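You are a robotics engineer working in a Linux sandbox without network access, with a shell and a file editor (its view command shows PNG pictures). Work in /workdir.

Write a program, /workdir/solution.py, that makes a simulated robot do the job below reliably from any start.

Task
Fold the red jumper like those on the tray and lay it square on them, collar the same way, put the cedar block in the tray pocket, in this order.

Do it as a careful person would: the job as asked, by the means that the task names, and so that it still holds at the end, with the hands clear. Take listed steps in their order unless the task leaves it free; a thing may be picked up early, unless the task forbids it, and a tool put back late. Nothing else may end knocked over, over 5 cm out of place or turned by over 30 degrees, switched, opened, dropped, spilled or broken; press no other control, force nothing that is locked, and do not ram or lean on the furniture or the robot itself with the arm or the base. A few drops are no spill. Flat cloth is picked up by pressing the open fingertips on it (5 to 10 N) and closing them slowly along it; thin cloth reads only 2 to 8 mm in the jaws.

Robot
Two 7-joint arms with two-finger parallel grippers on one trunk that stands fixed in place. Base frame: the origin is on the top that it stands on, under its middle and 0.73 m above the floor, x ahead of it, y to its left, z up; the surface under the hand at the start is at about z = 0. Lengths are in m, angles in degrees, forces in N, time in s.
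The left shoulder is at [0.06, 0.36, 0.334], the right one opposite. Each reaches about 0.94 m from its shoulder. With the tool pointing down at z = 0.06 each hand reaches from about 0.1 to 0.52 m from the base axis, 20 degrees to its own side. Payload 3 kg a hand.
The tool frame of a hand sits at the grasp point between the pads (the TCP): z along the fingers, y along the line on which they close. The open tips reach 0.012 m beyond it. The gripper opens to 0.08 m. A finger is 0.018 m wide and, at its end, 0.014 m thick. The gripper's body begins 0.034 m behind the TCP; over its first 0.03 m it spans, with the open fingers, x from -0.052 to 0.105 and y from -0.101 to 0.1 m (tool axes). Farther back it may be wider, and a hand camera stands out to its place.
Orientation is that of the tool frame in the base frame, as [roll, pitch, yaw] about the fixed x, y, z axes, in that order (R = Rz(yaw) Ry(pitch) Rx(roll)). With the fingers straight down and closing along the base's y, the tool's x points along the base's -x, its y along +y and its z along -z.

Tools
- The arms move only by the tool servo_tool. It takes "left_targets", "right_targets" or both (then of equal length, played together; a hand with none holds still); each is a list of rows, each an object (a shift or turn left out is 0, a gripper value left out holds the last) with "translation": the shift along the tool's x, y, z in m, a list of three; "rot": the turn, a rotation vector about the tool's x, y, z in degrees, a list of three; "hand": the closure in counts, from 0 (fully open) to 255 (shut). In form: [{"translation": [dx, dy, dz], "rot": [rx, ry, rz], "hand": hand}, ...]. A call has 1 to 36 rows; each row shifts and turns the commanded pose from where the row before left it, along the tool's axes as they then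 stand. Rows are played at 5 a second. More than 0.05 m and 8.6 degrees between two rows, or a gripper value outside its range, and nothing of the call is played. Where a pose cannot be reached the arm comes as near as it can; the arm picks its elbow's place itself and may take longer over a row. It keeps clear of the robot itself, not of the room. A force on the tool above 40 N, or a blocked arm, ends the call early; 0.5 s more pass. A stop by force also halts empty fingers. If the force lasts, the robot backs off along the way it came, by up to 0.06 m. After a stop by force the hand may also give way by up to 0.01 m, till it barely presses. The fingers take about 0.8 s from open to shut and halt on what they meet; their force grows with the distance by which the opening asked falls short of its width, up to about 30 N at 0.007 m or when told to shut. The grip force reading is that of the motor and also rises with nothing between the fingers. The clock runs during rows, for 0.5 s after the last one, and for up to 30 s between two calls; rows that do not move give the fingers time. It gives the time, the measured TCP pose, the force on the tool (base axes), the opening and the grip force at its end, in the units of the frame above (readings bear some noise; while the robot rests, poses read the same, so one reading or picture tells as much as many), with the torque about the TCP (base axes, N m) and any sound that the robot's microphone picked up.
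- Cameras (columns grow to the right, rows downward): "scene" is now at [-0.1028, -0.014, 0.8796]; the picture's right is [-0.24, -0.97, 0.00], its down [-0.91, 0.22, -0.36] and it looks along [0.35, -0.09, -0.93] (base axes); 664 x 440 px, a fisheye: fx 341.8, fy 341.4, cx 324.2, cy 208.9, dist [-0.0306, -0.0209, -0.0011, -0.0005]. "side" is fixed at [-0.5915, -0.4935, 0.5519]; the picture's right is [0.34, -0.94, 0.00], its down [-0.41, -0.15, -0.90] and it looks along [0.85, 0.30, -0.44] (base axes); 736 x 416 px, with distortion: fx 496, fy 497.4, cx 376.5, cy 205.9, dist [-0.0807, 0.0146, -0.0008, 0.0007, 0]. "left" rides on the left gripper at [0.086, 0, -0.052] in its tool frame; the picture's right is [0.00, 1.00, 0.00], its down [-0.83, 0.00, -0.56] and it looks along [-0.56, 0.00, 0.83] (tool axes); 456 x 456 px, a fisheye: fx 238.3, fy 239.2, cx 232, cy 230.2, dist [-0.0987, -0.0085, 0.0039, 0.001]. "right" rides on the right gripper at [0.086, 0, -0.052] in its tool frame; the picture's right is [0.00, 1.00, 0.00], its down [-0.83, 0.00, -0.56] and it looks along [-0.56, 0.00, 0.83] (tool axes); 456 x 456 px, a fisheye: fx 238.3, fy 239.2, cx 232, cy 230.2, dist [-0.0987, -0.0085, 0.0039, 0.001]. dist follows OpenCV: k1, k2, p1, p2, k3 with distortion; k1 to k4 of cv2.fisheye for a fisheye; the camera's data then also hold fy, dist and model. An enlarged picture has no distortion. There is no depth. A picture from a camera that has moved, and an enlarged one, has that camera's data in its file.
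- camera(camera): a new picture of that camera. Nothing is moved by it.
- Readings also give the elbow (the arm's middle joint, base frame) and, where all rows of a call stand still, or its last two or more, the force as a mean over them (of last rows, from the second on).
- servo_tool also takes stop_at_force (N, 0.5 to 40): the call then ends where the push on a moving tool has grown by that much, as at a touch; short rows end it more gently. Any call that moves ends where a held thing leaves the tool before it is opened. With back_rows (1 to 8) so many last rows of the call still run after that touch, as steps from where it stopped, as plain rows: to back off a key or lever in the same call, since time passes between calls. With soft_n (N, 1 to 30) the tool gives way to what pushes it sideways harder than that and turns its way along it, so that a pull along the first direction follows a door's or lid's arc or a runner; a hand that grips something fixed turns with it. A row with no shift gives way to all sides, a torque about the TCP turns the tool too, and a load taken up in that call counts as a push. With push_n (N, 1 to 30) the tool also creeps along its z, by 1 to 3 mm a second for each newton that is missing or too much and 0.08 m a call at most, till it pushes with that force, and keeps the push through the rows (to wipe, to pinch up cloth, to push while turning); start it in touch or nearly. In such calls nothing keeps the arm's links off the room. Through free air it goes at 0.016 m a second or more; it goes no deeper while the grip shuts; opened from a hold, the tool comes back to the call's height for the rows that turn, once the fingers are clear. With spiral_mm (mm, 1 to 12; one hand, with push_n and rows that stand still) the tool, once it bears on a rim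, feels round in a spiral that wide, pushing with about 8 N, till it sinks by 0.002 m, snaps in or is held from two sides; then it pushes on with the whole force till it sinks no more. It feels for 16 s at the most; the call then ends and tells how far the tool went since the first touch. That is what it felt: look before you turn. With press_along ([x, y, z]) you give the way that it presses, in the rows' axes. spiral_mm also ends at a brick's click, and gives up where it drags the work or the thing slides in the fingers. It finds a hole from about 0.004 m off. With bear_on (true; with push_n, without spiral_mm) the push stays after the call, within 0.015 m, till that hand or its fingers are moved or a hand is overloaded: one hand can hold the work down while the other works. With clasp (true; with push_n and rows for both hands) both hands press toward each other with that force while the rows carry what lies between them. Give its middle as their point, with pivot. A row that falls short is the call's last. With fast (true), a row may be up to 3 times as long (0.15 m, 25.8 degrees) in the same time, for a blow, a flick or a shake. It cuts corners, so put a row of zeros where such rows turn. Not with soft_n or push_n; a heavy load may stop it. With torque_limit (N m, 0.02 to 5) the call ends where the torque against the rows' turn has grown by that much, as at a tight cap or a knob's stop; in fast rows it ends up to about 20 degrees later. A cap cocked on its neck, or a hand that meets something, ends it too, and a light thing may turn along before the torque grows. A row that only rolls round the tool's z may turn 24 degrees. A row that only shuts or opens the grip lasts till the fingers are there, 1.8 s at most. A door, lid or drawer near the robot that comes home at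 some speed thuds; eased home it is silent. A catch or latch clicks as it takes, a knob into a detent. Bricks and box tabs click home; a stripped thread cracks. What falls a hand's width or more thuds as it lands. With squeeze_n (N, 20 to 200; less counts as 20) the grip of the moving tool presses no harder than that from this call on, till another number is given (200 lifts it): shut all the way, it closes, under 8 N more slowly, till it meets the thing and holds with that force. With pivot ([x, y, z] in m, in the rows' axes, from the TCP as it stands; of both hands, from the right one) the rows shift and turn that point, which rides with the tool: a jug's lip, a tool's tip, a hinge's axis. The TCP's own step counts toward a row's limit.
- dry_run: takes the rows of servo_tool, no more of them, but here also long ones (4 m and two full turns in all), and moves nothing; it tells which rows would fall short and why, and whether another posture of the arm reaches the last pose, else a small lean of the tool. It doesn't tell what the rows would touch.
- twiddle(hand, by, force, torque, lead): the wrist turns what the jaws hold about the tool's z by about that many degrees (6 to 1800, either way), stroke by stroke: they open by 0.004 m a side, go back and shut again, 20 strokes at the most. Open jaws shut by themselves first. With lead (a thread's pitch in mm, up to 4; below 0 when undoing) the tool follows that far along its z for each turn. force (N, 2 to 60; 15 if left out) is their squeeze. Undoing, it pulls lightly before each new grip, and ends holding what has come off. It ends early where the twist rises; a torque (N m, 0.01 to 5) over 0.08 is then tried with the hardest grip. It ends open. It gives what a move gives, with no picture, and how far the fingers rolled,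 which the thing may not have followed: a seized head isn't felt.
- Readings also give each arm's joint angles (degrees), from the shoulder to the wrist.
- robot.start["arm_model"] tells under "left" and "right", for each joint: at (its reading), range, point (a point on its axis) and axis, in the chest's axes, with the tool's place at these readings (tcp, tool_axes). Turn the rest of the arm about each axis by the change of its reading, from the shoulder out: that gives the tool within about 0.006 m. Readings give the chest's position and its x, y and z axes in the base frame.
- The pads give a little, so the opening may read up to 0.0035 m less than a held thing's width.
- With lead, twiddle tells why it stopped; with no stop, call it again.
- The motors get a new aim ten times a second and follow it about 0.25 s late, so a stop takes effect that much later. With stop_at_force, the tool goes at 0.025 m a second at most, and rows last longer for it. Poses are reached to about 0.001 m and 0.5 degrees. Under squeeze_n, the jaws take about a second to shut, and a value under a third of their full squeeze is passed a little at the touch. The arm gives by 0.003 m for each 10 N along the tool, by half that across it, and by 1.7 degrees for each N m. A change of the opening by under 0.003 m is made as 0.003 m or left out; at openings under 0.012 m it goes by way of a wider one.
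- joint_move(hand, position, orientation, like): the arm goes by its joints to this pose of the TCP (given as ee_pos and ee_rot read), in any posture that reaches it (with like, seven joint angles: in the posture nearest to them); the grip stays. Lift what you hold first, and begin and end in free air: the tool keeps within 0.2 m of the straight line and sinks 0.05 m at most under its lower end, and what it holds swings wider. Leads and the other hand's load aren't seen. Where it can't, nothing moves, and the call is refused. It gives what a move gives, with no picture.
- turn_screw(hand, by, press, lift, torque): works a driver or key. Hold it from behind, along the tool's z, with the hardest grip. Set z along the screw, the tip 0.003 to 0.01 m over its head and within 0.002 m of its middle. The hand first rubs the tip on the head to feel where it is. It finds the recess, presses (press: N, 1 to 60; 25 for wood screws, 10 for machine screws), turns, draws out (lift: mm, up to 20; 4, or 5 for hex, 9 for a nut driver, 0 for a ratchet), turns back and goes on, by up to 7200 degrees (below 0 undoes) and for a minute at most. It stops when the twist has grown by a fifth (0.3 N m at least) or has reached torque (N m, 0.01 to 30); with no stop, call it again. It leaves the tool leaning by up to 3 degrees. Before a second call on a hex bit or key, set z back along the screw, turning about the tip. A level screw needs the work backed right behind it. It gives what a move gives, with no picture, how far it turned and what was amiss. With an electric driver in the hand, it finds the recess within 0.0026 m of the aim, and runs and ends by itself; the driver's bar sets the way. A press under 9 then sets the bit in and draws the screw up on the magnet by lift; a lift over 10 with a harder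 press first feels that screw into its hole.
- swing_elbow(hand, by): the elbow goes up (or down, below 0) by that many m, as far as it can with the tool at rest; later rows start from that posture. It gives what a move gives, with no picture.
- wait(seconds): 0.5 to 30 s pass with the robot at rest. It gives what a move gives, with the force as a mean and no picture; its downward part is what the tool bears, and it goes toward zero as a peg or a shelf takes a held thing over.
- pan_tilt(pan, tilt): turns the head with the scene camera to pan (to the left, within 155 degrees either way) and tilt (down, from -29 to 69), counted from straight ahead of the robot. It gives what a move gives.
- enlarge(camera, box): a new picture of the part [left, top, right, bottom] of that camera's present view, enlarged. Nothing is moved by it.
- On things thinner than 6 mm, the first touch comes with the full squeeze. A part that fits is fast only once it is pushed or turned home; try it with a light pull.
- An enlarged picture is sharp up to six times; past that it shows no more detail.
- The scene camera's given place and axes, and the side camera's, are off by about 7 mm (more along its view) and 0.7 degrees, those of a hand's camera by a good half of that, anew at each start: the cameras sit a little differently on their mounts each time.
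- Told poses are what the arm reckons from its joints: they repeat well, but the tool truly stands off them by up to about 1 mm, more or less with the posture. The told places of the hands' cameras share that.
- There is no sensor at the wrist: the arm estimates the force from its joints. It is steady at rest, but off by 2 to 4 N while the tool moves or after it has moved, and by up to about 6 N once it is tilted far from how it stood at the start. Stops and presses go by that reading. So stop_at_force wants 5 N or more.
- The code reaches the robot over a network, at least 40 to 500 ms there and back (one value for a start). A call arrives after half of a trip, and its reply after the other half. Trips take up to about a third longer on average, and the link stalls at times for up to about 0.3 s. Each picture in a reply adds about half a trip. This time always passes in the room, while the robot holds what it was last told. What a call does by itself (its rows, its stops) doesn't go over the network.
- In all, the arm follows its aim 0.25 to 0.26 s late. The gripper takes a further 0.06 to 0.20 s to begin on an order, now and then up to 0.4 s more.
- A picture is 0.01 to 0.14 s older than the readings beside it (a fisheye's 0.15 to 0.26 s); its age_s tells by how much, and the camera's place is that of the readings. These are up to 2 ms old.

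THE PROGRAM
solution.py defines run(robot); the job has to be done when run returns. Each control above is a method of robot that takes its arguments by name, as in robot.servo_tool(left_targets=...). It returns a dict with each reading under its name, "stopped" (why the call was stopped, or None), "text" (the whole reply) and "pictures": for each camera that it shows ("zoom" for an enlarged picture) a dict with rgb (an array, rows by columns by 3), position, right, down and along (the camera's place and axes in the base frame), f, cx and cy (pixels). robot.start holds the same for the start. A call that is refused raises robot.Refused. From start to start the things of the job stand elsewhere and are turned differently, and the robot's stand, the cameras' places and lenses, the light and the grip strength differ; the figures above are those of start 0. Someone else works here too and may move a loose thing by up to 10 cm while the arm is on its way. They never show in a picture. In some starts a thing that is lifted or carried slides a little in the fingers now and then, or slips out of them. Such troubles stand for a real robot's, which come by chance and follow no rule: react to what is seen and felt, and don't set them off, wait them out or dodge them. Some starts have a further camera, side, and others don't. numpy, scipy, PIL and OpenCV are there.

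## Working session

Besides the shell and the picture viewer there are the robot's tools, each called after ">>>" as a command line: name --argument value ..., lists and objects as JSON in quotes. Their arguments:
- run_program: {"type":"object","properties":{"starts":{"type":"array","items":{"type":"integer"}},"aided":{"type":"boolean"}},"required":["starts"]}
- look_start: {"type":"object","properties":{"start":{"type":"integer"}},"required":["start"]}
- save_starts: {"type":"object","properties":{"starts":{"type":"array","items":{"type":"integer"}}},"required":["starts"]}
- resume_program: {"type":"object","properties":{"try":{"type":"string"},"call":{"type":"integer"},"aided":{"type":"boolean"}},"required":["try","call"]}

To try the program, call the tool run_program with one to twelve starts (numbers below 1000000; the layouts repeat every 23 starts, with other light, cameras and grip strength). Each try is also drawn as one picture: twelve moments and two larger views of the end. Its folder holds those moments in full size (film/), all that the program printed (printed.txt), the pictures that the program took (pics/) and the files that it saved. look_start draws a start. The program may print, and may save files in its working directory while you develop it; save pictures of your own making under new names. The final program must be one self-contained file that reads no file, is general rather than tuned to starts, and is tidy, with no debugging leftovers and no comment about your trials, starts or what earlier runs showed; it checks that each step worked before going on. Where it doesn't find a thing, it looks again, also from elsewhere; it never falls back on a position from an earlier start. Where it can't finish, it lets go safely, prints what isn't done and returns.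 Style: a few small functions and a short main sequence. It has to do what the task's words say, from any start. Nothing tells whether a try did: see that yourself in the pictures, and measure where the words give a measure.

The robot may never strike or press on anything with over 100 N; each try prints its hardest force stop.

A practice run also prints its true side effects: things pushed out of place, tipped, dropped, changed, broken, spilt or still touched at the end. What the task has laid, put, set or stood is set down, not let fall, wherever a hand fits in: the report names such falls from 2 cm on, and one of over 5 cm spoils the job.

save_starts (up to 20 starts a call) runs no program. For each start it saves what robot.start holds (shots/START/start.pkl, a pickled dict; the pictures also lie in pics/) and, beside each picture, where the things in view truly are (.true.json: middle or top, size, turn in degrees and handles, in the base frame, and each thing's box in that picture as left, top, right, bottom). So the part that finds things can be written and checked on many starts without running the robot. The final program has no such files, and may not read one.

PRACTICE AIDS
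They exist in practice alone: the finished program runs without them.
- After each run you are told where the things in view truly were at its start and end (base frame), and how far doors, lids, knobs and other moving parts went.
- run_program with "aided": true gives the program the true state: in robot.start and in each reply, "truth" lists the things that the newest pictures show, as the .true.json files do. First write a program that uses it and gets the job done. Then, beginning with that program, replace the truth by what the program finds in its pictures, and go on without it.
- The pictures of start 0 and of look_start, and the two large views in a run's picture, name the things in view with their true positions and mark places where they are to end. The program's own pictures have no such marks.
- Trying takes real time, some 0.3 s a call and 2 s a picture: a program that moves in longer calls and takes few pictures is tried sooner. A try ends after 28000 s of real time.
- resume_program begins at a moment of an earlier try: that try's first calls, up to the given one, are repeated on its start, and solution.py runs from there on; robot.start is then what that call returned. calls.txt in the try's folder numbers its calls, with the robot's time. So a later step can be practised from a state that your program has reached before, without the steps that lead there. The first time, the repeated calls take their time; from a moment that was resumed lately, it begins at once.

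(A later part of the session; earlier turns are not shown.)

>>> run_program --starts '[8,31,54,12,35,2,25,1,11,16,9,10]' --aided true

```text
start 8: the program ran to its end; ended at 25 s after 15 calls; force stops 0; side effects: none; picture: runs/014_start8/film.png
truly, at the start (base frame, m): red jumper middle [0.258, 0.582, 0.023], its own corners (two of the hem, then the upper outer ends) [[0.291, 0.521, 0.003], [0.166, 0.667, 0.003], [0.252, 0.654, 0.035], [0.287, 0.564, 0.001]], the middle of its top edge [0.194, 0.581, 0.004], 19% lying open; cedar block middle [0.339, 0.055, 0.011], turned 35.0 degrees; tray pocket top [0.112, -0.125, 0.006], turned 88.0 degrees; folded grey jumper middle [0.291, -0.126, 0.044], turned 89.0 degrees; folded cream jumper middle [0.284, -0.133, 0.019], turned 87.0 degrees
truly, at the end (base frame, m): red jumper middle [0.258, 0.582, 0.023], its own corners (two of the hem, then the upper outer ends) [[0.291, 0.521, 0.003], [0.166, 0.667, 0.003], [0.252, 0.654, 0.035], [0.287, 0.564, 0.001]], the middle of its top edge [0.194, 0.581, 0.004], 19% lying open; cedar block middle [0.339, 0.055, 0.011], turned 35.0 degrees; tray pocket top [0.112, -0.125, 0.006], turned 88.0 degrees; folded grey jumper middle [0.291, -0.126, 0.044], turned 89.0 degrees; folded cream jumper middle [0.284, -0.133, 0.019], turned 87.0 degrees; knitwear tray middle [0.233, -0.129, 0.015], turned 88.0 degrees

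start 31: the program ran to its end; ended at 24 s after 15 calls; force stops 0; side effects: none; picture: runs/014_start31/film.png
truly, at the start (base frame, m): red jumper middle [0.258, 0.582, 0.023], its own corners (two of the hem, then the upper outer ends) [[0.291, 0.521, 0.003], [0.166, 0.667, 0.003], [0.252, 0.654, 0.035], [0.287, 0.564, 0.001]], the middle of its top edge [0.194, 0.581, 0.004], 19% lying open; cedar block middle [0.339, 0.055, 0.011], turned 35.0 degrees; tray pocket top [0.112, -0.125, 0.006], turned 88.0 degrees; folded grey jumper middle [0.291, -0.126, 0.044], turned 89.0 degrees
truly, at the end (base frame, m): red jumper middle [0.258, 0.582, 0.023], its own corners (two of the hem, then the upper outer ends) [[0.291, 0.521, 0.003], [0.166, 0.667, 0.003], [0.252, 0.654, 0.035], [0.287, 0.564, 0.001]], the middle of its top edge [0.194, 0.581, 0.004], 19% lying open; cedar block middle [0.339, 0.055, 0.011], turned 35.0 degrees; tray pocket top [0.112, -0.125, 0.006], turned 88.0 degrees; folded grey jumper middle [0.291, -0.126, 0.044], turned 89.0 degrees; folded cream jumper middle [0.284, -0.133, 0.019], turned 87.0 degrees; knitwear tray middle [0.233, -0.129, 0.015], turned 88.0 degrees

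start 54: the program ran to its end; ended at 26 s after 15 calls; force stops 0; side effects: none; picture: runs/014_start54/film.png
truly, at the start (base frame, m): red jumper middle [0.258, 0.582, 0.023], its own corners (two of the hem, then the upper outer ends) [[0.291, 0.521, 0.003], [0.166, 0.667, 0.003], [0.252, 0.654, 0.035], [0.287, 0.564, 0.001]], the middle of its top edge [0.194, 0.581, 0.004], 19% lying open; cedar block middle [0.339, 0.055, 0.011], turned 35.0 degrees; tray pocket top [0.112, -0.125, 0.006], turned 88.0 degrees; folded grey jumper middle [0.291, -0.126, 0.044], turned 89.0 degrees; folded cream jumper middle [0.284, -0.133, 0.019], turned 87.0 degrees
truly, at the end (base frame, m): red jumper middle [0.258, 0.582, 0.023], its own corners (two of the hem, then the upper outer ends) [[0.291, 0.521, 0.003], [0.166, 0.667, 0.003], [0.252, 0.654, 0.035], [0.287, 0.564, 0.001]], the middle of its top edge [0.194, 0.581, 0.004], 19% lying open; cedar block middle [0.339, 0.055, 0.011], turned 35.0 degrees; tray pocket top [0.112, -0.125, 0.006], turned 88.0 degrees; folded grey jumper middle [0.291, -0.126, 0.044], turned 89.0 degrees; folded cream jumper middle [0.284, -0.133, 0.019], turned 87.0 degrees; knitwear tray middle [0.233, -0.129, 0.015], turned 88.0 degrees

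start 12: the program ran to its end; ended at 31 s after 15 calls; force stops 0; side effects: pressed on wally- with the arm or base; picture: runs/014_start12/film.png
truly, at the start (base frame, m): red jumper middle [0.232, 0.577, 0.023], its own corners (two of the hem, then the upper outer ends) [[0.287, 0.534, 0.003], [0.114, 0.618, 0.003], [0.198, 0.64, 0.035], [0.266, 0.572, 0.001]], the middle of its top edge [0.174, 0.551, 0.004], 19% lying open; cedar block middle [0.37, 0.164, 0.011], turned 79.0 degrees; tray pocket top [0.134, -0.065, 0.006], turned 85.0 degrees; folded grey jumper middle [0.313, -0.076, 0.044], turned 86.0 degrees; folded cream jumper middle [0.304, -0.083, 0.019], turned 83.0 degrees; knitwear tray middle [0.255, -0.076, 0.015], turned 85.0 degrees
truly, at the end (base frame, m): red jumper middle [0.232, 0.577, 0.023], its own corners (two of the hem, then the upper outer ends) [[0.287, 0.534, 0.003], [0.114, 0.618, 0.003], [0.198, 0.64, 0.035], [0.266, 0.572, 0.001]], the middle of its top edge [0.174, 0.551, 0.004], 19% lying open; cedar block middle [0.37, 0.164, 0.011], turned 79.0 degrees; tray pocket top [0.134, -0.065, 0.006], turned 85.0 degrees; folded grey jumper middle [0.313, -0.076, 0.044], turned 86.0 degrees; folded cream jumper middle [0.304, -0.083, 0.019], turned 83.0 degrees; knitwear tray middle [0.255, -0.076, 0.015], turned 85.0 degrees

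start 35: the program ran to its end; ended at 33 s after 15 calls; force stops 0; side effects: pressed on wally- with the arm or base; picture: runs/014_start35/film.png
truly, at the start (base frame, m): red jumper middle [0.232, 0.577, 0.023], its own corners (two of the hem, then the upper outer ends) [[0.287, 0.534, 0.003], [0.114, 0.618, 0.003], [0.198, 0.64, 0.035], [0.266, 0.572, 0.001]], the middle of its top edge [0.174, 0.551, 0.004], 19% lying open; cedar block middle [0.37, 0.164, 0.011], turned 79.0 degrees; tray pocket top [0.134, -0.065, 0.006], turned 85.0 degrees; folded grey jumper middle [0.313, -0.076, 0.044], turned 86.0 degrees; folded cream jumper middle [0.304, -0.083, 0.019], turned 83.0 degrees; knitwear tray middle [0.255, -0.076, 0.015], turned 85.0 degrees
truly, at the end (base frame, m): red jumper middle [0.232, 0.577, 0.023], its own corners (two of the hem, then the upper outer ends) [[0.287, 0.534, 0.003], [0.114, 0.618, 0.003], [0.198, 0.64, 0.035], [0.266, 0.572, 0.001]], the middle of its top edge [0.174, 0.551, 0.004], 19% lying open; cedar block middle [0.37, 0.164, 0.011], turned 79.0 degrees; tray pocket top [0.134, -0.065, 0.006], turned 85.0 degrees; folded grey jumper middle [0.313, -0.076, 0.044], turned 86.0 degrees; folded cream jumper middle [0.304, -0.083, 0.019], turned 83.0 degrees; knitwear tray middle [0.255, -0.076, 0.015], turned 85.0 degrees

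start 2: the program ran to its end; ended at 33 s after 15 calls; force stops 0; side effects: pressed on wally- with the arm or base; picture: runs/014_start2/film.png
truly, at the start (base frame, m): red jumper middle [0.268, 0.689, 0.023], its own corners (two of the hem, then the upper outer ends) [[0.296, 0.624, 0.003], [0.183, 0.78, 0.003], [0.268, 0.76, 0.035], [0.296, 0.668, 0.001]], the middle of its top edge [0.204, 0.692, 0.004], 18% lying open; cedar block middle [0.408, 0.178, 0.011], turned -119.0 degrees; tray pocket top [0.141, -0.059, 0.006], turned 96.0 degrees; folded grey jumper middle [0.319, -0.034, 0.044], turned 98.0 degrees; folded cream jumper middle [0.317, -0.048, 0.019], turned 95.0 degrees
truly, at the end (base frame, m): red jumper middle [0.268, 0.689, 0.023], its own corners (two of the hem, then the upper outer ends) [[0.296, 0.624, 0.003], [0.183, 0.78, 0.003], [0.268, 0.76, 0.035], [0.296, 0.668, 0.001]], the middle of its top edge [0.204, 0.692, 0.004], 18% lying open; cedar block middle [0.408, 0.178, 0.011], turned -119.0 degrees; tray pocket top [0.141, -0.059, 0.006], turned 96.0 degrees; knitwear tray middle [0.262, -0.046, 0.015], turned 96.0 degrees; folded grey jumper middle [0.319, -0.034, 0.044], turned 98.0 degrees; folded cream jumper middle [0.317, -0.048, 0.019], turned 95.0 degrees; swift foot middle [0.138, 0.07, -0.297], turned 90.0 degrees; short cross bar middle [0.138, -0.18, -0.297], turned -180.0 degrees; dark swift arm middle [0.303, -0.15, -0.299], turned 90.0 degrees; swift spindle middle [0.103, -0.28, -0.262], turned 90.0 degrees; white nylon washer middle [0.203, -0.28, -0.297], turned 90.0 degrees; green work board middle [0.063, 0.07, -0.301], turned 90.0 degrees

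start 25: the program ran to its end; ended at 22 s after 15 calls; force stops 0; side effects: none; picture: runs/014_start25/film.png
truly, at the start (base frame, m): red jumper middle [0.268, 0.689, 0.023], its own corners (two of the hem, then the upper outer ends) [[0.296, 0.624, 0.003], [0.184, 0.78, 0.003], [0.268, 0.76, 0.035], [0.296, 0.667, 0.001]], the middle of its top edge [0.205, 0.692, 0.004], 18% lying open; cedar block middle [0.408, 0.178, 0.011], turned -119.0 degrees; tray pocket top [0.141, -0.059, 0.006], turned 96.0 degrees; folded grey jumper middle [0.319, -0.034, 0.044], turned 98.0 degrees; folded cream jumper middle [0.317, -0.048, 0.019], turned 95.0 degrees
truly, at the end (base frame, m): red jumper middle [0.268, 0.689, 0.023], its own corners (two of the hem, then the upper outer ends) [[0.296, 0.624, 0.003], [0.184, 0.78, 0.003], [0.268, 0.76, 0.035], [0.296, 0.667, 0.001]], the middle of its top edge [0.205, 0.692, 0.004], 18% lying open; cedar block middle [0.408, 0.178, 0.011], turned -119.0 degrees; tray pocket top [0.141, -0.059, 0.006], turned 96.0 degrees; knitwear tray middle [0.262, -0.046, 0.015], turned 96.0 degrees; folded grey jumper middle [0.319, -0.034, 0.044], turned 98.0 degrees; folded cream jumper middle [0.317, -0.048, 0.019], turned 95.0 degrees; green work board middle [0.063, 0.07, -0.301], turned 90.0 degrees

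start 1: the program ran to its end; ended at 30 s after 15 calls; force stops 0; side effects: none; picture: runs/014_start1/film.png
truly, at the start (base frame, m): red jumper middle [0.163, -0.692, 0.023], its own corners (two of the hem, then the upper outer ends) [[0.114, -0.642, 0.003], [0.275, -0.747, 0.003], [0.189, -0.759, 0.035], [0.13, -0.682, 0.001]], the middle of its top edge [0.224, -0.673, 0.004], 19% lying open; cedar block middle [0.013, -0.156, 0.011], turned 9.0 degrees; tray pocket top [0.369, 0.094, 0.006], turned -90.0 degrees
truly, at the end (base frame, m): red jumper middle [0.163, -0.692, 0.023], its own corners (two of the hem, then the upper outer ends) [[0.114, -0.642, 0.003], [0.275, -0.747, 0.003], [0.189, -0.759, 0.035], [0.13, -0.682, 0.001]], the middle of its top edge [0.224, -0.673, 0.004], 19% lying open; cedar block middle [0.013, -0.156, 0.011], turned 9.0 degrees; tray pocket top [0.369, 0.094, 0.006], turned -90.0 degrees; knitwear tray middle [0.248, 0.095, 0.015], turned -90.0 degrees; folded grey jumper middle [0.19, 0.09, 0.044], turned -89.0 degrees; folded cream jumper middle [0.196, 0.098, 0.019], turned -92.0 degrees; swift spindle middle [0.297, 0.28, -0.262], turned -90.0 degrees; short cross bar middle [0.262, 0.18, -0.297], turned 0.0 degrees; swift foot middle [0.262, -0.07, -0.297], turned -90.0 degrees; green work board middle [0.337, -0.07, -0.301], turned -90.0 degrees; white nylon washer middle [0.197, 0.28, -0.297], turned -90.0 degrees

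start 11: the program ran to its end; ended at 23 s after 15 calls; force stops 0; side effects: none; picture: runs/014_start11/film.png
truly, at the start (base frame, m): red jumper middle [0.148, -0.609, 0.023], its own corners (two of the hem, then the upper outer ends) [[0.133, -0.541, 0.003], [0.214, -0.715, 0.003], [0.135, -0.679, 0.035], [0.125, -0.583, 0.001]], the middle of its top edge [0.21, -0.625, 0.004], 18% lying open; cedar block middle [0.017, -0.133, 0.011], turned -87.0 degrees; tray pocket top [0.378, 0.045, 0.006], turned -110.0 degrees
truly, at the end (base frame, m): red jumper middle [0.148, -0.609, 0.023], its own corners (two of the hem, then the upper outer ends) [[0.133, -0.541, 0.003], [0.214, -0.715, 0.003], [0.135, -0.679, 0.035], [0.125, -0.583, 0.001]], the middle of its top edge [0.21, -0.625, 0.004], 18% lying open; cedar block middle [0.017, -0.133, 0.011], turned -87.0 degrees; tray pocket top [0.378, 0.045, 0.006], turned -110.0 degrees; knitwear tray middle [0.263, 0.086, 0.015], turned -110.0 degrees; folded grey jumper middle [0.207, 0.1, 0.044], turned -108.0 degrees; folded cream jumper middle [0.212, 0.105, 0.019], turned -111.0 degrees; yarn swift leaflet middle [0.528, -0.07, -0.174], turned -90.0 degrees; swift spindle middle [0.297, 0.28, -0.262], turned -90.0 degrees; swift foot middle [0.262, -0.07, -0.297], turned -90.0 degrees; short cross bar middle [0.262, 0.18, -0.297], turned 0.0 degrees; green work board middle [0.337, -0.07, -0.301], turned -90.0 degrees

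start 16: the program ran to its end; ended at 23 s after 15 calls; force stops 0; side effects: none; picture: runs/014_start16/film.png
truly, at the start (base frame, m): red jumper middle [0.064, -0.64, 0.023], its own corners (two of the hem, then the upper outer ends) [[0.052, -0.571, 0.003], [0.123, -0.749, 0.003], [0.046, -0.71, 0.035], [0.042, -0.613, 0.001]], the middle of its top edge [0.124, -0.659, 0.004], 18% lying open; cedar block middle [-0.004, -0.185, 0.011], turned 127.0 degrees; tray pocket top [0.388, -0.046, 0.006], turned -78.0 degrees
truly, at the end (base frame, m): red jumper middle [0.064, -0.64, 0.023], its own corners (two of the hem, then the upper outer ends) [[0.052, -0.571, 0.003], [0.123, -0.749, 0.003], [0.046, -0.71, 0.035], [0.042, -0.613, 0.001]], the middle of its top edge [0.124, -0.659, 0.004], 18% lying open; cedar block middle [-0.004, -0.185, 0.011], turned 127.0 degrees; tray pocket top [0.388, -0.046, 0.006], turned -78.0 degrees; knitwear tray middle [0.269, -0.071, 0.015], turned -78.0 degrees; folded grey jumper middle [0.214, -0.089, 0.044], turned -77.0 degrees; folded cream jumper middle [0.215, -0.068, 0.019], turned -79.0 degrees; skein peg middle [0.247, -0.32, -0.257], turned -90.0 degrees; swift foot middle [0.262, -0.07, -0.297], turned -90.0 degrees; green work board middle [0.337, -0.07, -0.301], turned -90.0 degrees; short cross bar middle [0.262, 0.18, -0.297], turned 0.0 degrees

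start 9: the program ran to its end; ended at 25 s after 15 calls; force stops 0; side effects: none; picture: runs/014_start9/film.png
truly, at the start (base frame, m): red jumper middle [0.181, -0.647, 0.023], its own corners (two of the hem, then the upper outer ends) [[0.169, -0.578, 0.003], [0.24, -0.756, 0.003], [0.163, -0.717, 0.035], [0.159, -0.62, 0.001]], the middle of its top edge [0.241, -0.666, 0.004], 19% lying open; cedar block middle [0.031, -0.15, 0.011], turned 177.0 degrees; tray pocket top [0.35, 0.006, 0.006], turned -91.0 degrees; knitwear tray middle [0.229, 0.007, 0.015], turned -91.0 degrees; folded grey jumper middle [0.171, 0.002, 0.044], turned -89.0 degrees; folded cream jumper middle [0.177, 0.01, 0.019], turned -92.0 degrees
truly, at the end (base frame, m): red jumper middle [0.181, -0.647, 0.023], its own corners (two of the hem, then the upper outer ends) [[0.169, -0.578, 0.003], [0.24, -0.756, 0.003], [0.163, -0.717, 0.035], [0.159, -0.62, 0.001]], the middle of its top edge [0.241, -0.666, 0.004], 19% lying open; cedar block middle [0.031, -0.15, 0.011], turned 177.0 degrees; tray pocket top [0.35, 0.006, 0.006], turned -91.0 degrees; knitwear tray middle [0.229, 0.007, 0.015], turned -91.0 degrees; folded grey jumper middle [0.171, 0.002, 0.044], turned -89.0 degrees; folded cream jumper middle [0.177, 0.01, 0.019], turned -92.0 degrees; yarn swift leaflet middle [0.528, -0.07, -0.174], turned -90.0 degrees; swift foot middle [0.262, -0.07, -0.297], turned -90.0 degrees; short cross bar middle [0.262, 0.18, -0.297], turned 0.0 degrees; green work board middle [0.337, -0.07, -0.301], turned -90.0 degrees; swift spindle middle [0.297, 0.28, -0.262], turned -90.0 degrees; skein peg middle [0.327, -0.32, -0.257], turned -90.0 degrees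; skein peg middle [0.247, -0.32, -0.257], turned -90.0 degrees

start 10: the program ran to its end; ended at 27 s after 15 calls; force stops 0; side effects: none; picture: runs/014_start10/film.png
truly, at the start (base frame, m): red jumper middle [0.112, -0.597, 0.023], its own corners (two of the hem, then the upper outer ends) [[0.058, -0.552, 0.003], [0.228, -0.642, 0.003], [0.143, -0.661, 0.035], [0.078, -0.59, 0.001]], the middle of its top edge [0.17, -0.572, 0.004], 19% lying open; cedar block middle [0.033, -0.135, 0.011], turned 132.0 degrees; tray pocket top [0.365, 0.146, 0.006], turned -64.0 degrees
truly, at the end (base frame, m): red jumper middle [0.112, -0.597, 0.023], its own corners (two of the hem, then the upper outer ends) [[0.058, -0.552, 0.003], [0.228, -0.642, 0.003], [0.143, -0.661, 0.035], [0.078, -0.59, 0.001]], the middle of its top edge [0.17, -0.572, 0.004], 19% lying open; cedar block middle [0.033, -0.135, 0.011], turned 132.0 degrees; tray pocket top [0.365, 0.146, 0.006], turned -64.0 degrees; knitwear tray middle [0.256, 0.092, 0.015], turned -64.0 degrees; folded grey jumper middle [0.206, 0.062, 0.044], turned -63.0 degrees; folded cream jumper middle [0.205, 0.08, 0.019], turned -65.0 degrees; short cross bar middle [0.262, 0.18, -0.297], turned 0.0 degrees; green work board middle [0.337, -0.07, -0.301], turned -90.0 degrees
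```

```bash
cd /workdir; for s in 8 12 1; do echo "#### $s"; cut -c1-230 runs/014_start$s/log.txt; done
```

```text
#### 8
pile [ 0.291 -0.126] [-0.999  0.035]
[1] joint_move real 2 sim 2.4  
    far [0.38 0.12 0.2 ] [90.  0.  0.] F [1.5, 0.0, -1.2] w 0.08 q [50, 14, 6, 120, -2, 45, -33]
[2] joint_move real 3 sim 4.7  
    near [0.38 0.42 0.2 ] [-90.  -2.  -0.] F [-0.2, -0.3, -0.4] w 0.08 q [26, -32, -42, 165, -30, 46, -79]
== pick .09 [ 3.8e-01  3.6e-01  6.0e-02 -9.0e+01  0.0e+00  0.0e+00] [3.8e-01 1.8e-01 6.0e-02 9.0e+01 0.0e+00 0.0e+00]
[3] servo_tool real 3 sim 6.6  
    near [0.381 0.36  0.061] [-90.   0.   0.] F [-1.2, -1.3, 0.1] w 0.08 q [33, 6, -26, 168, 24, 7, -107]
    far [0.38  0.18  0.061] [90.  0.  0.] F [0.0, -1.2, 1.3] w 0.08 q [54, 37, 6, 109, -6, 35, -26]
     elbows [0.171 0.331 0.64 ] [ 0.205 -0.149  0.537]
== pick .075 [ 3.80e-01  3.45e-01  6.00e-02 -9.00e+01  0.00e+00  0.00e+00] [3.80e-01 1.95e-01 6.00e-02 9.00e+01 0.00e+00 0.00e+00]
[4] servo_tool real 2 sim 8.1  
    near [0.38  0.345 0.06 ] [-90.   0.   0.] F [0.3, 0.0, 1.3] w 0.08 q [20, 6, -14, 169, 13, 6, -97]
    far [0.38  0.194 0.059] [90.  0.  0.] F [0.0, -0.6, 0.2] w 0.08 q [54, 39, 6, 106, -6, 36, -26]
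     elbows [0.171 0.34  0.64 ] [ 0.206 -0.143  0.529]
== pick .075 tilt [ 3.80e-01  3.45e-01  6.00e-02 -9.00e+01 -1.00e+01 -1.00e+01] [ 3.80e-01  1.95e-01  6.00e-02  9.00e+01 -1.00e+01  1.00e+01]
[5] servo_tool real 2 sim 9.2  
    near [0.38  0.345 0.06 ] [-90. -10. -10.] F [0.1, -0.8, 0.2] w 0.08 q [10, 6, -7, 162, 28, 24, -114]
    far [0.379 0.195 0.06 ] [ 90. -10.  10.] F [1.2, -0.3, 0.2] w 0.08 q [42, 40, 17, 108, 6, 31, -40]
     elbows [0.176 0.35  0.639] [ 0.24  -0.168  0.528]
== pick .06 tilt [ 3.8e-01  3.3e-01  6.0e-02 -9.0e+01 -1.0e+01 -1.0e+01] [ 3.8e-01  2.1e-01  6.0e-02  9.0e+01 -1.0e+01  1.0e+01]
[6] servo_tool real 1 sim 10.2  
    near [0.381 0.33  0.06 ] [-90. -10. -10.] F [0.0, -0.4, -0.5] w 0.08 q [11, 6, -6, 162, 30, 24, -113]
    far [0.38  0.209 0.06 ] [ 90. -10.  10.] F [0.4, -0.6, 0.4] w 0.08 q [42, 41, 17, 105, 5, 33, -39]
     elbows [0.176 0.345 0.639] [ 0.241 -0.162  0.52 ]
== pick .05 tilt [ 3.8e-01  3.2e-01  6.0e-02 -9.0e+01 -1.0e+01 -1.5e+01] [ 3.8e-01  2.2e-01  6.0e-02  9.0e+01 -1.0e+01  1.5e+01]
[7] servo_tool real 1 sim 11.3  
    near [0.38  0.32  0.061] [-90. -10. -15.] F [0.6, -0.8, -0.9] w 0.08 q [10, 7, -4, 161, 38, 27, -121]
    far [0.38  0.221 0.06 ] [ 90. -10.  15.] F [0.5, -1.8, -0.3] w 0.08 q [40, 42, 20, 106, 7, 27, -42]
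     elbows [0.177 0.346 0.639] [ 0.247 -0.164  0.517]
== up [  0.28   0.35   0.3  -90.     0.   -10.  ] [ 0.28  0.19  0.3  90.    0.   10.  ]
[8] servo_tool real 2 sim 13.7  
    near [0.279 0.352 0.299] [-90.   0. -10.] F [-1.0, -1.3, -0.4] w 0.08 q [-29, -71, 21, 172, 30, 83, -117]
    far [0.28  0.189 0.3  ] [90.  0. 10.] F [-0.7, 0.2, -0.6] w 0.08 q [49, 5, 19, 120, 3, 46, -25]
     elbows [-0.164  0.202  0.512] [ 0.11  -0.263  0.642]
== over [ 3.840e-01 -4.600e-02  3.000e-01 -9.200e+01 -3.490e-01 -9.994e+00] [ 0.378 -0.206  0.3   88.     0.349  9.994]
[9] servo_tool real 4 sim 16.3  
    near [ 0.383 -0.047  0.3  ] [-92.  -0. -10.] F [-0.6, -1.0, -1.1] w 0.08 q [-38, -43, 78, 128, 55, 68, -79]
    far [ 0.379 -0.206  0.301] [88.  0. 10.] F [0.0, -1.4, 0.1] w 0.08 q [30, -36, -8, 159, 5, 52, -68]
     elbows [-0.05   0.172  0.577] [-0.037 -0.43   0.638]
== touch [ 3.840e-01 -4.900e-02  2.500e-01 -9.200e+01 -3.490e-01 -9.994e+00] [ 0.378 -0.209  0.25  88.     0.349  9.994]
[10] servo_tool real 2 sim 17.4  
    near [ 0.384 -0.048  0.25 ] [-92.  -0. -10.] F [-1.1, -1.2, 0.6] w 0.08 q [-42, -43, 85, 131, 60, 62, -82]
    far [ 0.378 -0.209  0.25 ] [88.  0. 10.] F [1.6, -1.4, -0.9] w 0.08 q [31, -31, -9, 163, 6, 44, -69]
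     elbows [-0.041  0.16   0.571] [-0.012 -0.418  0.647]
== half [ 2.8400e-01 -4.5000e-02  1.9000e-01 -9.2000e+01  1.9639e+01 -1.0692e+01] [ 0.278 -0.205  0.19  88.    20.337  9.296]
[12] servo_tool real 3 sim 20.5  ["right hand out of reach, approached as far as the arm can: row 2 (row 2: the arm would meet the robot's body; short by 0.018 m and 3.0 degrees)"]
    near [ 0.316 -0.046  0.21 ] [-92.  20. -11.] F [0.7, -2.4, 1.2] w 0.08 q [-23, -45, 86, 145, 66, 41, -77]
    far [ 0.327 -0.206  0.219] [88. 20.  9.] F [0.3, -1.6, -1.1] w 0.08 q [70, -60, -58, 174, -62, 51, -20]
   TROUBLE  a hand fell short
     elbows [-0.111  0.198  0.56 ] [ 0.041 -0.622  0.528]
== end [ 2.0900e-01 -4.3000e-02  9.5000e-02 -9.2000e+01  3.9627e+01 -1.1390e+01] [ 0.203 -0.203  0.095 88.    40.325  8.598]
[13] servo_tool real 4 sim 22.3  ['right hand out of reach, approached as far as the arm can: row 1 (row 1: joint 4 at its end (1 is at the shoulder); short by 0.044 m and 7.0 degrees)']
    near [ 0.29  -0.046  0.181] [-92.  40. -11.] F [-0.6, -1.3, 0.2] w 0.08 q [-18, -18, 87, 155, 17, 9, -37]
    far [ 0.328 -0.206  0.22 ] [88. 40.  9.] F [0.7, -1.9, -1.0] w 0.08 q [70, -60, -58, 174, -62, 51, -20]
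   TROUBLE  a hand fell short
     elbows [-0.002  0.252  0.636] [ 0.042 -0.622  0.528]
== off [ 1.6900e-01 -4.1000e-02  1.1000e-01 -9.2000e+01  3.9627e+01 -1.1390e+01] [ 0.163 -0.201  0.11  88.    40.325  8.598]
[15] servo_tool real 2 sim 25.0  ["right hand out of reach, approached as far as the arm can: row 1 (row 1: the arm would meet the robot's body; short by 0.04 m and 6.0 degrees)"]
    near [ 0.266 -0.044  0.167] [-92.  40. -11.] F [-0.1, -1.1, 0.3] w 0.08 q [7, -2, 53, 152, -61, 15, 26]
    far [ 0.327 -0.206  0.219] [88. 40.  9.] F [0.3, -1.9, -1.2] w 0.08 q [70, -60, -58, 174, -62, 51, -20]
   TROUBLE  a hand fell short
     elbows [0.088 0.29  0.652] [ 0.042 -0.622  0.528]
#### 12
pile [ 0.313 -0.075] [-0.996  0.087]
[1] joint_move real 2 sim 2.6  
    far [0.38 0.12 0.2 ] [90.  0.  0.] F [0.2, 0.8, 0.6] w 0.0802 q [50, 14, 6, 121, -2, 45, -32]
[2] joint_move real 3 sim 4.9  
    near [0.38 0.42 0.2 ] [-90.  -2.  -0.] F [0.1, -1.6, 0.2] w 0.0802 q [26, -32, -42, 165, -30, 46, -79]
== pick .09 [ 3.8e-01  3.6e-01  6.0e-02 -9.0e+01  0.0e+00  0.0e+00] [3.8e-01 1.8e-01 6.0e-02 9.0e+01 0.0e+00 0.0e+00]
[3] servo_tool real 2 sim 7.0  
    near [0.381 0.36  0.06 ] [-90.   0.   0.] F [0.2, -1.7, 2.0] w 0.0802 q [32, 6, -25, 168, 25, 7, -108]
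    far [0.38  0.179 0.06 ] [90.  0.  0.] F [0.6, 0.5, 2.3] w 0.0802 q [54, 37, 6, 109, -6, 35, -26]
     elbows [0.172 0.331 0.64 ] [ 0.205 -0.15   0.537]
== pick .075 [ 3.80e-01  3.45e-01  6.00e-02 -9.00e+01  0.00e+00  0.00e+00] [3.80e-01 1.95e-01 6.00e-02 9.00e+01 0.00e+00 0.00e+00]
[4] servo_tool real 3 sim 8.6  ['the right wrist leant on something, up to 10 N']
    near [0.379 0.345 0.059] [-90.   0.   0.] F [-0.4, -0.5, 0.6] w 0.0802 q [23, 6, -16, 169, 16, 6, -98]
    far [0.38  0.195 0.06 ] [90.  0.  0.] F [0.9, -0.8, 0.6] w 0.0802 q [54, 39, 6, 106, -6, 36, -26]
     elbows [0.171 0.337 0.64 ] [ 0.206 -0.143  0.529]
== pick .075 tilt [ 3.80e-01  3.45e-01  6.00e-02 -9.00e+01 -1.00e+01 -1.00e+01] [ 3.80e-01  1.95e-01  6.00e-02  9.00e+01 -1.00e+01  1.00e+01]
[5] servo_tool real 2 sim 10.2  ['the right wrist leant on something, up to 6 N']
    near [0.38  0.344 0.06 ] [-90. -10. -10.] F [0.5, -1.1, 0.3] w 0.0802 q [1, 6, 1, 162, 26, 24, -112]
    far [0.379 0.196 0.06 ] [ 90. -10.  10.] F [0.4, 0.2, 0.4] w 0.0802 q [42, 39, 16, 108, 7, 31, -41]
     elbows [0.177 0.356 0.639] [ 0.237 -0.166  0.528]
== pick .06 tilt [ 3.8e-01  3.3e-01  6.0e-02 -9.0e+01 -1.0e+01 -1.0e+01] [ 3.8e-01  2.1e-01  6.0e-02  9.0e+01 -1.0e+01  1.0e+01]
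[6] servo_tool real 1 sim 11.4  
    near [0.38 0.33 0.06] [-90. -10. -10.] F [-0.2, -2.0, 0.7] w 0.0802 q [2, 6, 3, 162, 27, 24, -111]
    far [0.38 0.21 0.06] [ 90. -10.  10.] F [0.7, 1.1, -0.9] w 0.0802 q [44, 41, 16, 105, 6, 33, -39]
     elbows [0.176 0.352 0.639] [ 0.238 -0.159  0.52 ]
== pick .05 tilt [ 3.8e-01  3.2e-01  6.0e-02 -9.0e+01 -1.0e+01 -1.5e+01] [ 3.8e-01  2.2e-01  6.0e-02  9.0e+01 -1.0e+01  1.5e+01]
[7] servo_tool real 1 sim 12.5  
    near [0.38 0.32 0.06] [-90. -10. -15.] F [-0.5, -0.9, 1.0] w 0.0802 q [0, 7, 5, 161, 37, 26, -120]
    far [0.38 0.22 0.06] [ 90. -10.  15.] F [1.4, -0.9, 1.1] w 0.0802 q [41, 42, 19, 106, 9, 27, -43]
     elbows [0.178 0.352 0.638] [ 0.245 -0.163  0.518]
== up [  0.28   0.35   0.3  -90.     0.   -10.  ] [ 0.28  0.19  0.3  90.    0.   10.  ]
[8] servo_tool real 4 sim 14.8  
    near [0.281 0.351 0.301] [-90.   0. -10.] F [1.8, 0.0, -0.9] w 0.0802 q [-26, -69, 19, 172, 27, 81, -115]
    far [0.279 0.189 0.3  ] [90.  0. 10.] F [1.1, -0.2, 0.8] w 0.0802 q [48, 5, 20, 120, 3, 46, -24]
     elbows [-0.169  0.219  0.52 ] [ 0.11  -0.263  0.642]
== over [ 4.100e-01  5.000e-03  3.000e-01 -9.500e+01 -8.720e-01 -9.962e+00] [ 0.396 -0.155  0.3   85.     0.872  9.962]
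[9] servo_tool real 3 sim 17.5  
    near [0.408 0.004 0.298] [-95.  -1. -10.] F [-0.3, -0.9, 1.1] w 0.0802 q [-34, -31, 72, 133, 45, 61, -82]
    far [ 0.396 -0.155  0.3  ] [85.  1. 10.] F [0.8, 1.3, 0.3] w 0.0802 q [32, -28, -4, 153, 9, 49, -62]
     elbows [-0.014  0.215  0.617] [-0.    -0.405  0.652]
== touch [ 4.090e-01 -3.000e-03  2.500e-01 -9.500e+01 -8.720e-01 -9.962e+00] [ 0.395 -0.163  0.25  85.     0.872  9.962]
[10] servo_tool real 2 sim 18.8  
    near [ 0.41  -0.004  0.251] [-95.  -1. -10.] F [-0.4, -0.7, 0.8] w 0.0802 q [-40, -28, 82, 135, 47, 53, -84]
    far [ 0.395 -0.163  0.25 ] [85.  1. 10.] F [0.9, -0.8, 0.3] w 0.0802 q [32, -24, -4, 158, 10, 40, -64]
     elbows [0.009 0.209 0.619] [ 0.021 -0.393  0.657]
== half [ 3.1000e-01  5.0000e-03  1.9000e-01 -9.5000e+01  1.9052e+01 -1.1705e+01] [ 0.296 -0.154  0.19  85.    20.795  8.219]
[12] servo_tool real 6 sim 25.5 stopped in row 4 (right hand): the arm was blocked (upper arm on something outside); the commanded pose is now ['right hand out of reach, approached as far as the arm can: row 4 (row 4: joint 4 at i
    near [0.328 0.003 0.202] [-95.  19. -12.] F [-1.8, -1.3, 1.3] w 0.0802 q [-9, -21, 72, 156, 41, 17, -69]
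    far [ 0.324 -0.156  0.199] [85. 21.  8.] F [0.8, 0.0, 1.7] w 0.0802 q [-4, -47, 62, 172, 70, 35, -90]
   TROUBLE  stopped in row 4 (right hand): the arm was blocked (upper arm on something outside); the commanded pose is now the measured one
     elbows [-0.016  0.269  0.638] [-0.139 -0.271  0.577]
== end [ 2.3500e-01  1.2000e-02  9.5000e-02 -9.5000e+01  3.8976e+01 -1.3448e+01] [ 0.221 -0.147  0.095 85.    40.719  6.476]
[13] servo_tool real 4 sim 28.4 stopped in row 2 (right hand): the arm was blocked (upper arm on something outside); the commanded pose is now ['right hand out of reach, approached as far as the arm can: row 1 (row 1: joint 4 at i
    near [0.32  0.003 0.192] [-95.  39. -13.] F [-1.1, -1.4, 1.1] w 0.0802 q [-10, -20, 75, 158, 41, 12, -67]
    far [ 0.313 -0.155  0.186] [85. 41.  6.] F [0.9, -0.7, 0.9] w 0.0802 q [-3, -47, 66, 174, 75, 32, -90]
   TROUBLE  stopped in row 2 (right hand): the arm was blocked (upper arm on something outside); the commanded pose is now the measured one
     elbows [-0.015  0.266  0.638] [-0.143 -0.275  0.575]
== off [ 1.9500e-01  1.5000e-02  1.1000e-01 -9.5000e+01  3.8976e+01 -1.3448e+01] [ 0.181 -0.144  0.11  85.    40.719  6.476]
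[15] servo_tool real 2 sim 31.1 stopped in row 1 (right hand): the arm was blocked (upper arm on something outside); the commanded pose is now ['right hand out of reach, approached as far as the arm can: row 1 (row 1: joint 4 at i
    near [0.318 0.003 0.191] [-95.  39. -13.] F [0.4, -1.8, 0.9] w 0.0802 q [-10, -20, 75, 158, 41, 12, -67]
    far [ 0.309 -0.154  0.182] [85. 41.  6.] F [1.0, -0.8, 0.4] w 0.0802 q [-3, -47, 67, 174, 77, 34, -90]
   TROUBLE  stopped in row 1 (right hand): the arm was blocked (upper arm on something outside); the commanded pose is now the measured one
     elbows [-0.015  0.266  0.638] [-0.146 -0.272  0.572]
#### 1
pile [ 0.19  -0.088] [ 1. -0.]
[1] joint_move real 2 sim 2.7  
    far [0.4  0.13 0.2 ] [90.  0.  0.] F [0.8, 0.8, -0.1] w 0.0801 q [49, 17, 7, 116, -3, 46, -33]
[2] joint_move real 3 sim 5.3  
    near [0.4   0.43  0.199] [-90.   0.   0.] F [0.7, 0.1, 0.8] w 0.0801 q [21, -26, -37, 163, -24, 41, -84]
== pick .09 [ 4.0e-01  3.7e-01  6.0e-02 -9.0e+01  0.0e+00  0.0e+00] [4.0e-01 1.9e-01 6.0e-02 9.0e+01 0.0e+00 0.0e+00]
[3] servo_tool real 4 sim 7.6  
    near [0.401 0.371 0.061] [-90.   0.   0.] F [-1.2, 0.8, 1.8] w 0.0801 q [27, 8, -23, 165, 22, 8, -107]
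    far [0.399 0.19  0.06 ] [90.  0.  0.] F [0.1, -0.3, 0.7] w 0.0801 q [52, 39, 6, 104, -7, 37, -28]
     elbows [0.181 0.334 0.636] [ 0.214 -0.146  0.526]
== pick .075 [ 4.00e-01  3.55e-01  6.00e-02 -9.00e+01  0.00e+00  0.00e+00] [4.00e-01 2.05e-01 6.00e-02 9.00e+01 0.00e+00 0.00e+00]
[4] servo_tool real 2 sim 9.6  
    near [0.4   0.355 0.06 ] [-90.   0.   0.] F [-0.5, 0.7, 1.6] w 0.0801 q [10, 7, -8, 165, 7, 7, -94]
    far [0.4   0.204 0.06 ] [90.  0.  0.] F [1.5, 1.1, 1.1] w 0.0801 q [53, 41, 6, 101, -7, 38, -27]
     elbows [0.181 0.349 0.637] [ 0.215 -0.139  0.518]
== pick .075 tilt [ 4.00e-01  3.55e-01  6.00e-02 -9.00e+01  1.00e+01 -1.00e+01] [4.00e-01 2.05e-01 6.00e-02 9.00e+01 1.00e+01 1.00e+01]
[5] servo_tool real 3 sim 13.0  ['left hand out of reach, approached as far as the arm can: row 1 (row 1: the arm would meet the other arm; short by 0.0 m and 4.0 degrees)']
    near [0.4   0.355 0.06 ] [-90.  10. -10.] F [0.6, 2.3, 0.7] w 0.0801 q [-82, 27, 61, 160, -78, 17, -38]
    far [0.4   0.204 0.06 ] [90. 10. 10.] F [0.1, 0.6, 0.7] w 0.0801 q [54, 40, 6, 104, -8, 34, -26]
     elbows [0.157 0.528 0.597] [ 0.211 -0.141  0.523]
== pick .06 tilt [ 4.0e-01  3.4e-01  6.0e-02 -9.0e+01  1.0e+01 -1.0e+01] [4.0e-01 2.2e-01 6.0e-02 9.0e+01 1.0e+01 1.0e+01]
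[6] servo_tool real 3 sim 14.6  
    near [0.4  0.34 0.06] [-90.  10. -10.] F [-0.8, 0.7, 0.8] w 0.0801 q [-79, 29, 55, 158, -95, 10, -24]
    far [0.4  0.22 0.06] [90. 10. 10.] F [1.0, 1.1, 0.0] w 0.0801 q [59, 40, 1, 108, -12, 18, -20]
     elbows [0.165 0.539 0.586] [ 0.197 -0.132  0.524]
== pick .05 tilt [ 4.0e-01  3.3e-01  6.0e-02 -9.0e+01  1.0e+01 -1.5e+01] [4.0e-01 2.3e-01 6.0e-02 9.0e+01 1.0e+01 1.5e+01]
[7] servo_tool real 2 sim 15.9  
    near [0.401 0.33  0.061] [-90.  10. -15.] F [0.0, 0.3, 0.9] w 0.0801 q [-80, 32, 54, 159, -90, 7, -30]
    far [0.4   0.229 0.06 ] [90. 10. 15.] F [0.3, -0.4, -0.7] w 0.0801 q [56, 41, 3, 109, -11, 13, -22]
     elbows [0.164 0.554 0.576] [ 0.206 -0.135  0.52 ]
== up [  0.5    0.36   0.3  -90.     0.   -10.  ] [ 0.5  0.2  0.3 90.   0.  10. ]
[8] servo_tool real 2 sim 18.3  
    near [0.499 0.36  0.301] [-90.   0. -10.] F [-1.0, 1.4, 0.2] w 0.0801 q [-108, 48, 112, 139, -37, 66, -62]
    far [0.499 0.2   0.3  ] [90.  0. 10.] F [0.3, -0.7, 0.4] w 0.0801 q [39, 27, 14, 89, 0, 57, -39]
     elbows [0.065 0.586 0.57 ] [ 0.213 -0.21   0.58 ]
== over [ 2.90e-01 -8.00e-03  3.00e-01 -9.00e+01 -2.25e+01 -1.00e+01] [  0.29   -0.168   0.3    90.    -22.5    10.   ]
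[9] servo_tool real 4 sim 21.5  
    near [ 0.289 -0.008  0.3  ] [-90. -22. -10.] F [-0.6, 0.7, 0.6] w 0.0801 q [-68, 28, 120, 140, 1, 60, -34]
    far [ 0.289 -0.168  0.301] [ 90. -22.  10.] F [-0.2, -1.1, 0.1] w 0.0801 q [27, -34, 1, 155, 20, 76, -70]
     elbows [0.168 0.435 0.633] [-0.04  -0.409  0.641]
== touch [ 1.0e-01 -8.0e-03  2.5e-01 -9.0e+01 -4.5e+01 -1.0e+01] [  0.1    -0.168   0.25   90.    -45.     10.   ]
[10] servo_tool real 2 sim 23.7  
    near [ 0.101 -0.009  0.251] [-90. -45. -10.] F [-2.0, 1.5, 1.0] w 0.0801 q [-54, 35, 119, 157, 22, 50, -34]
    far [ 0.1   -0.17   0.251] [ 90. -45.  10.] F [-0.9, -0.4, -0.8] w 0.0801 q [20, -52, 22, 174, 45, 98, -73]
     elbows [0.204 0.438 0.617] [-0.142 -0.399  0.588]
== half [ 2.00e-01 -8.00e-03  1.90e-01 -9.00e+01 -4.25e+01 -1.00e+01] [  0.2    -0.168   0.19   90.    -42.5    10.   ]
[12] servo_tool real 2 sim 26.1  
    near [ 0.2   -0.009  0.19 ] [-90. -42. -10.] F [-2.6, 1.5, 2.0] w 0.0801 q [-40, 24, 93, 148, 20, 52, -48]
    far [ 0.201 -0.168  0.19 ] [ 90. -42.  10.] F [-1.5, -0.4, -0.4] w 0.0801 q [9, -22, 24, 165, 38, 77, -84]
     elbows [0.21  0.379 0.623] [ 0.004 -0.335  0.655]
== end [ 2.75e-01 -8.00e-03  9.50e-02 -9.00e+01 -4.00e+01 -1.00e+01] [  0.275  -0.168   0.095  90.    -40.     10.   ]
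[13] servo_tool real 2 sim 27.9  
    near [ 0.275 -0.008  0.095] [-90. -40. -10.] F [-2.3, 1.2, 1.4] w 0.0801 q [-14, 34, 59, 139, 9, 45, -51]
    far [ 0.275 -0.169  0.095] [ 90. -40.  10.] F [-0.9, -1.6, 0.0] w 0.0801 q [5, 6, 23, 156, 30, 56, -87]
     elbows [0.283 0.344 0.572] [ 0.164 -0.319  0.641]
== off [ 3.15e-01 -8.00e-03  1.10e-01 -9.00e+01 -4.00e+01 -1.00e+01] [  0.315  -0.168   0.11   90.    -40.     10.   ]
[15] servo_tool real 2 sim 30.0  
    near [ 0.315 -0.008  0.11 ] [-90. -40. -10.] F [-1.7, 0.9, 0.7] w 0.0801 q [-15, 34, 58, 133, 8, 51, -52]
    far [ 0.315 -0.169  0.111] [ 90. -40.  10.] F [-1.4, -0.5, 0.6] w 0.0801 q [3, 7, 21, 149, 26, 61, -85]
     elbows [0.284 0.348 0.571] [ 0.175 -0.324  0.638]
```

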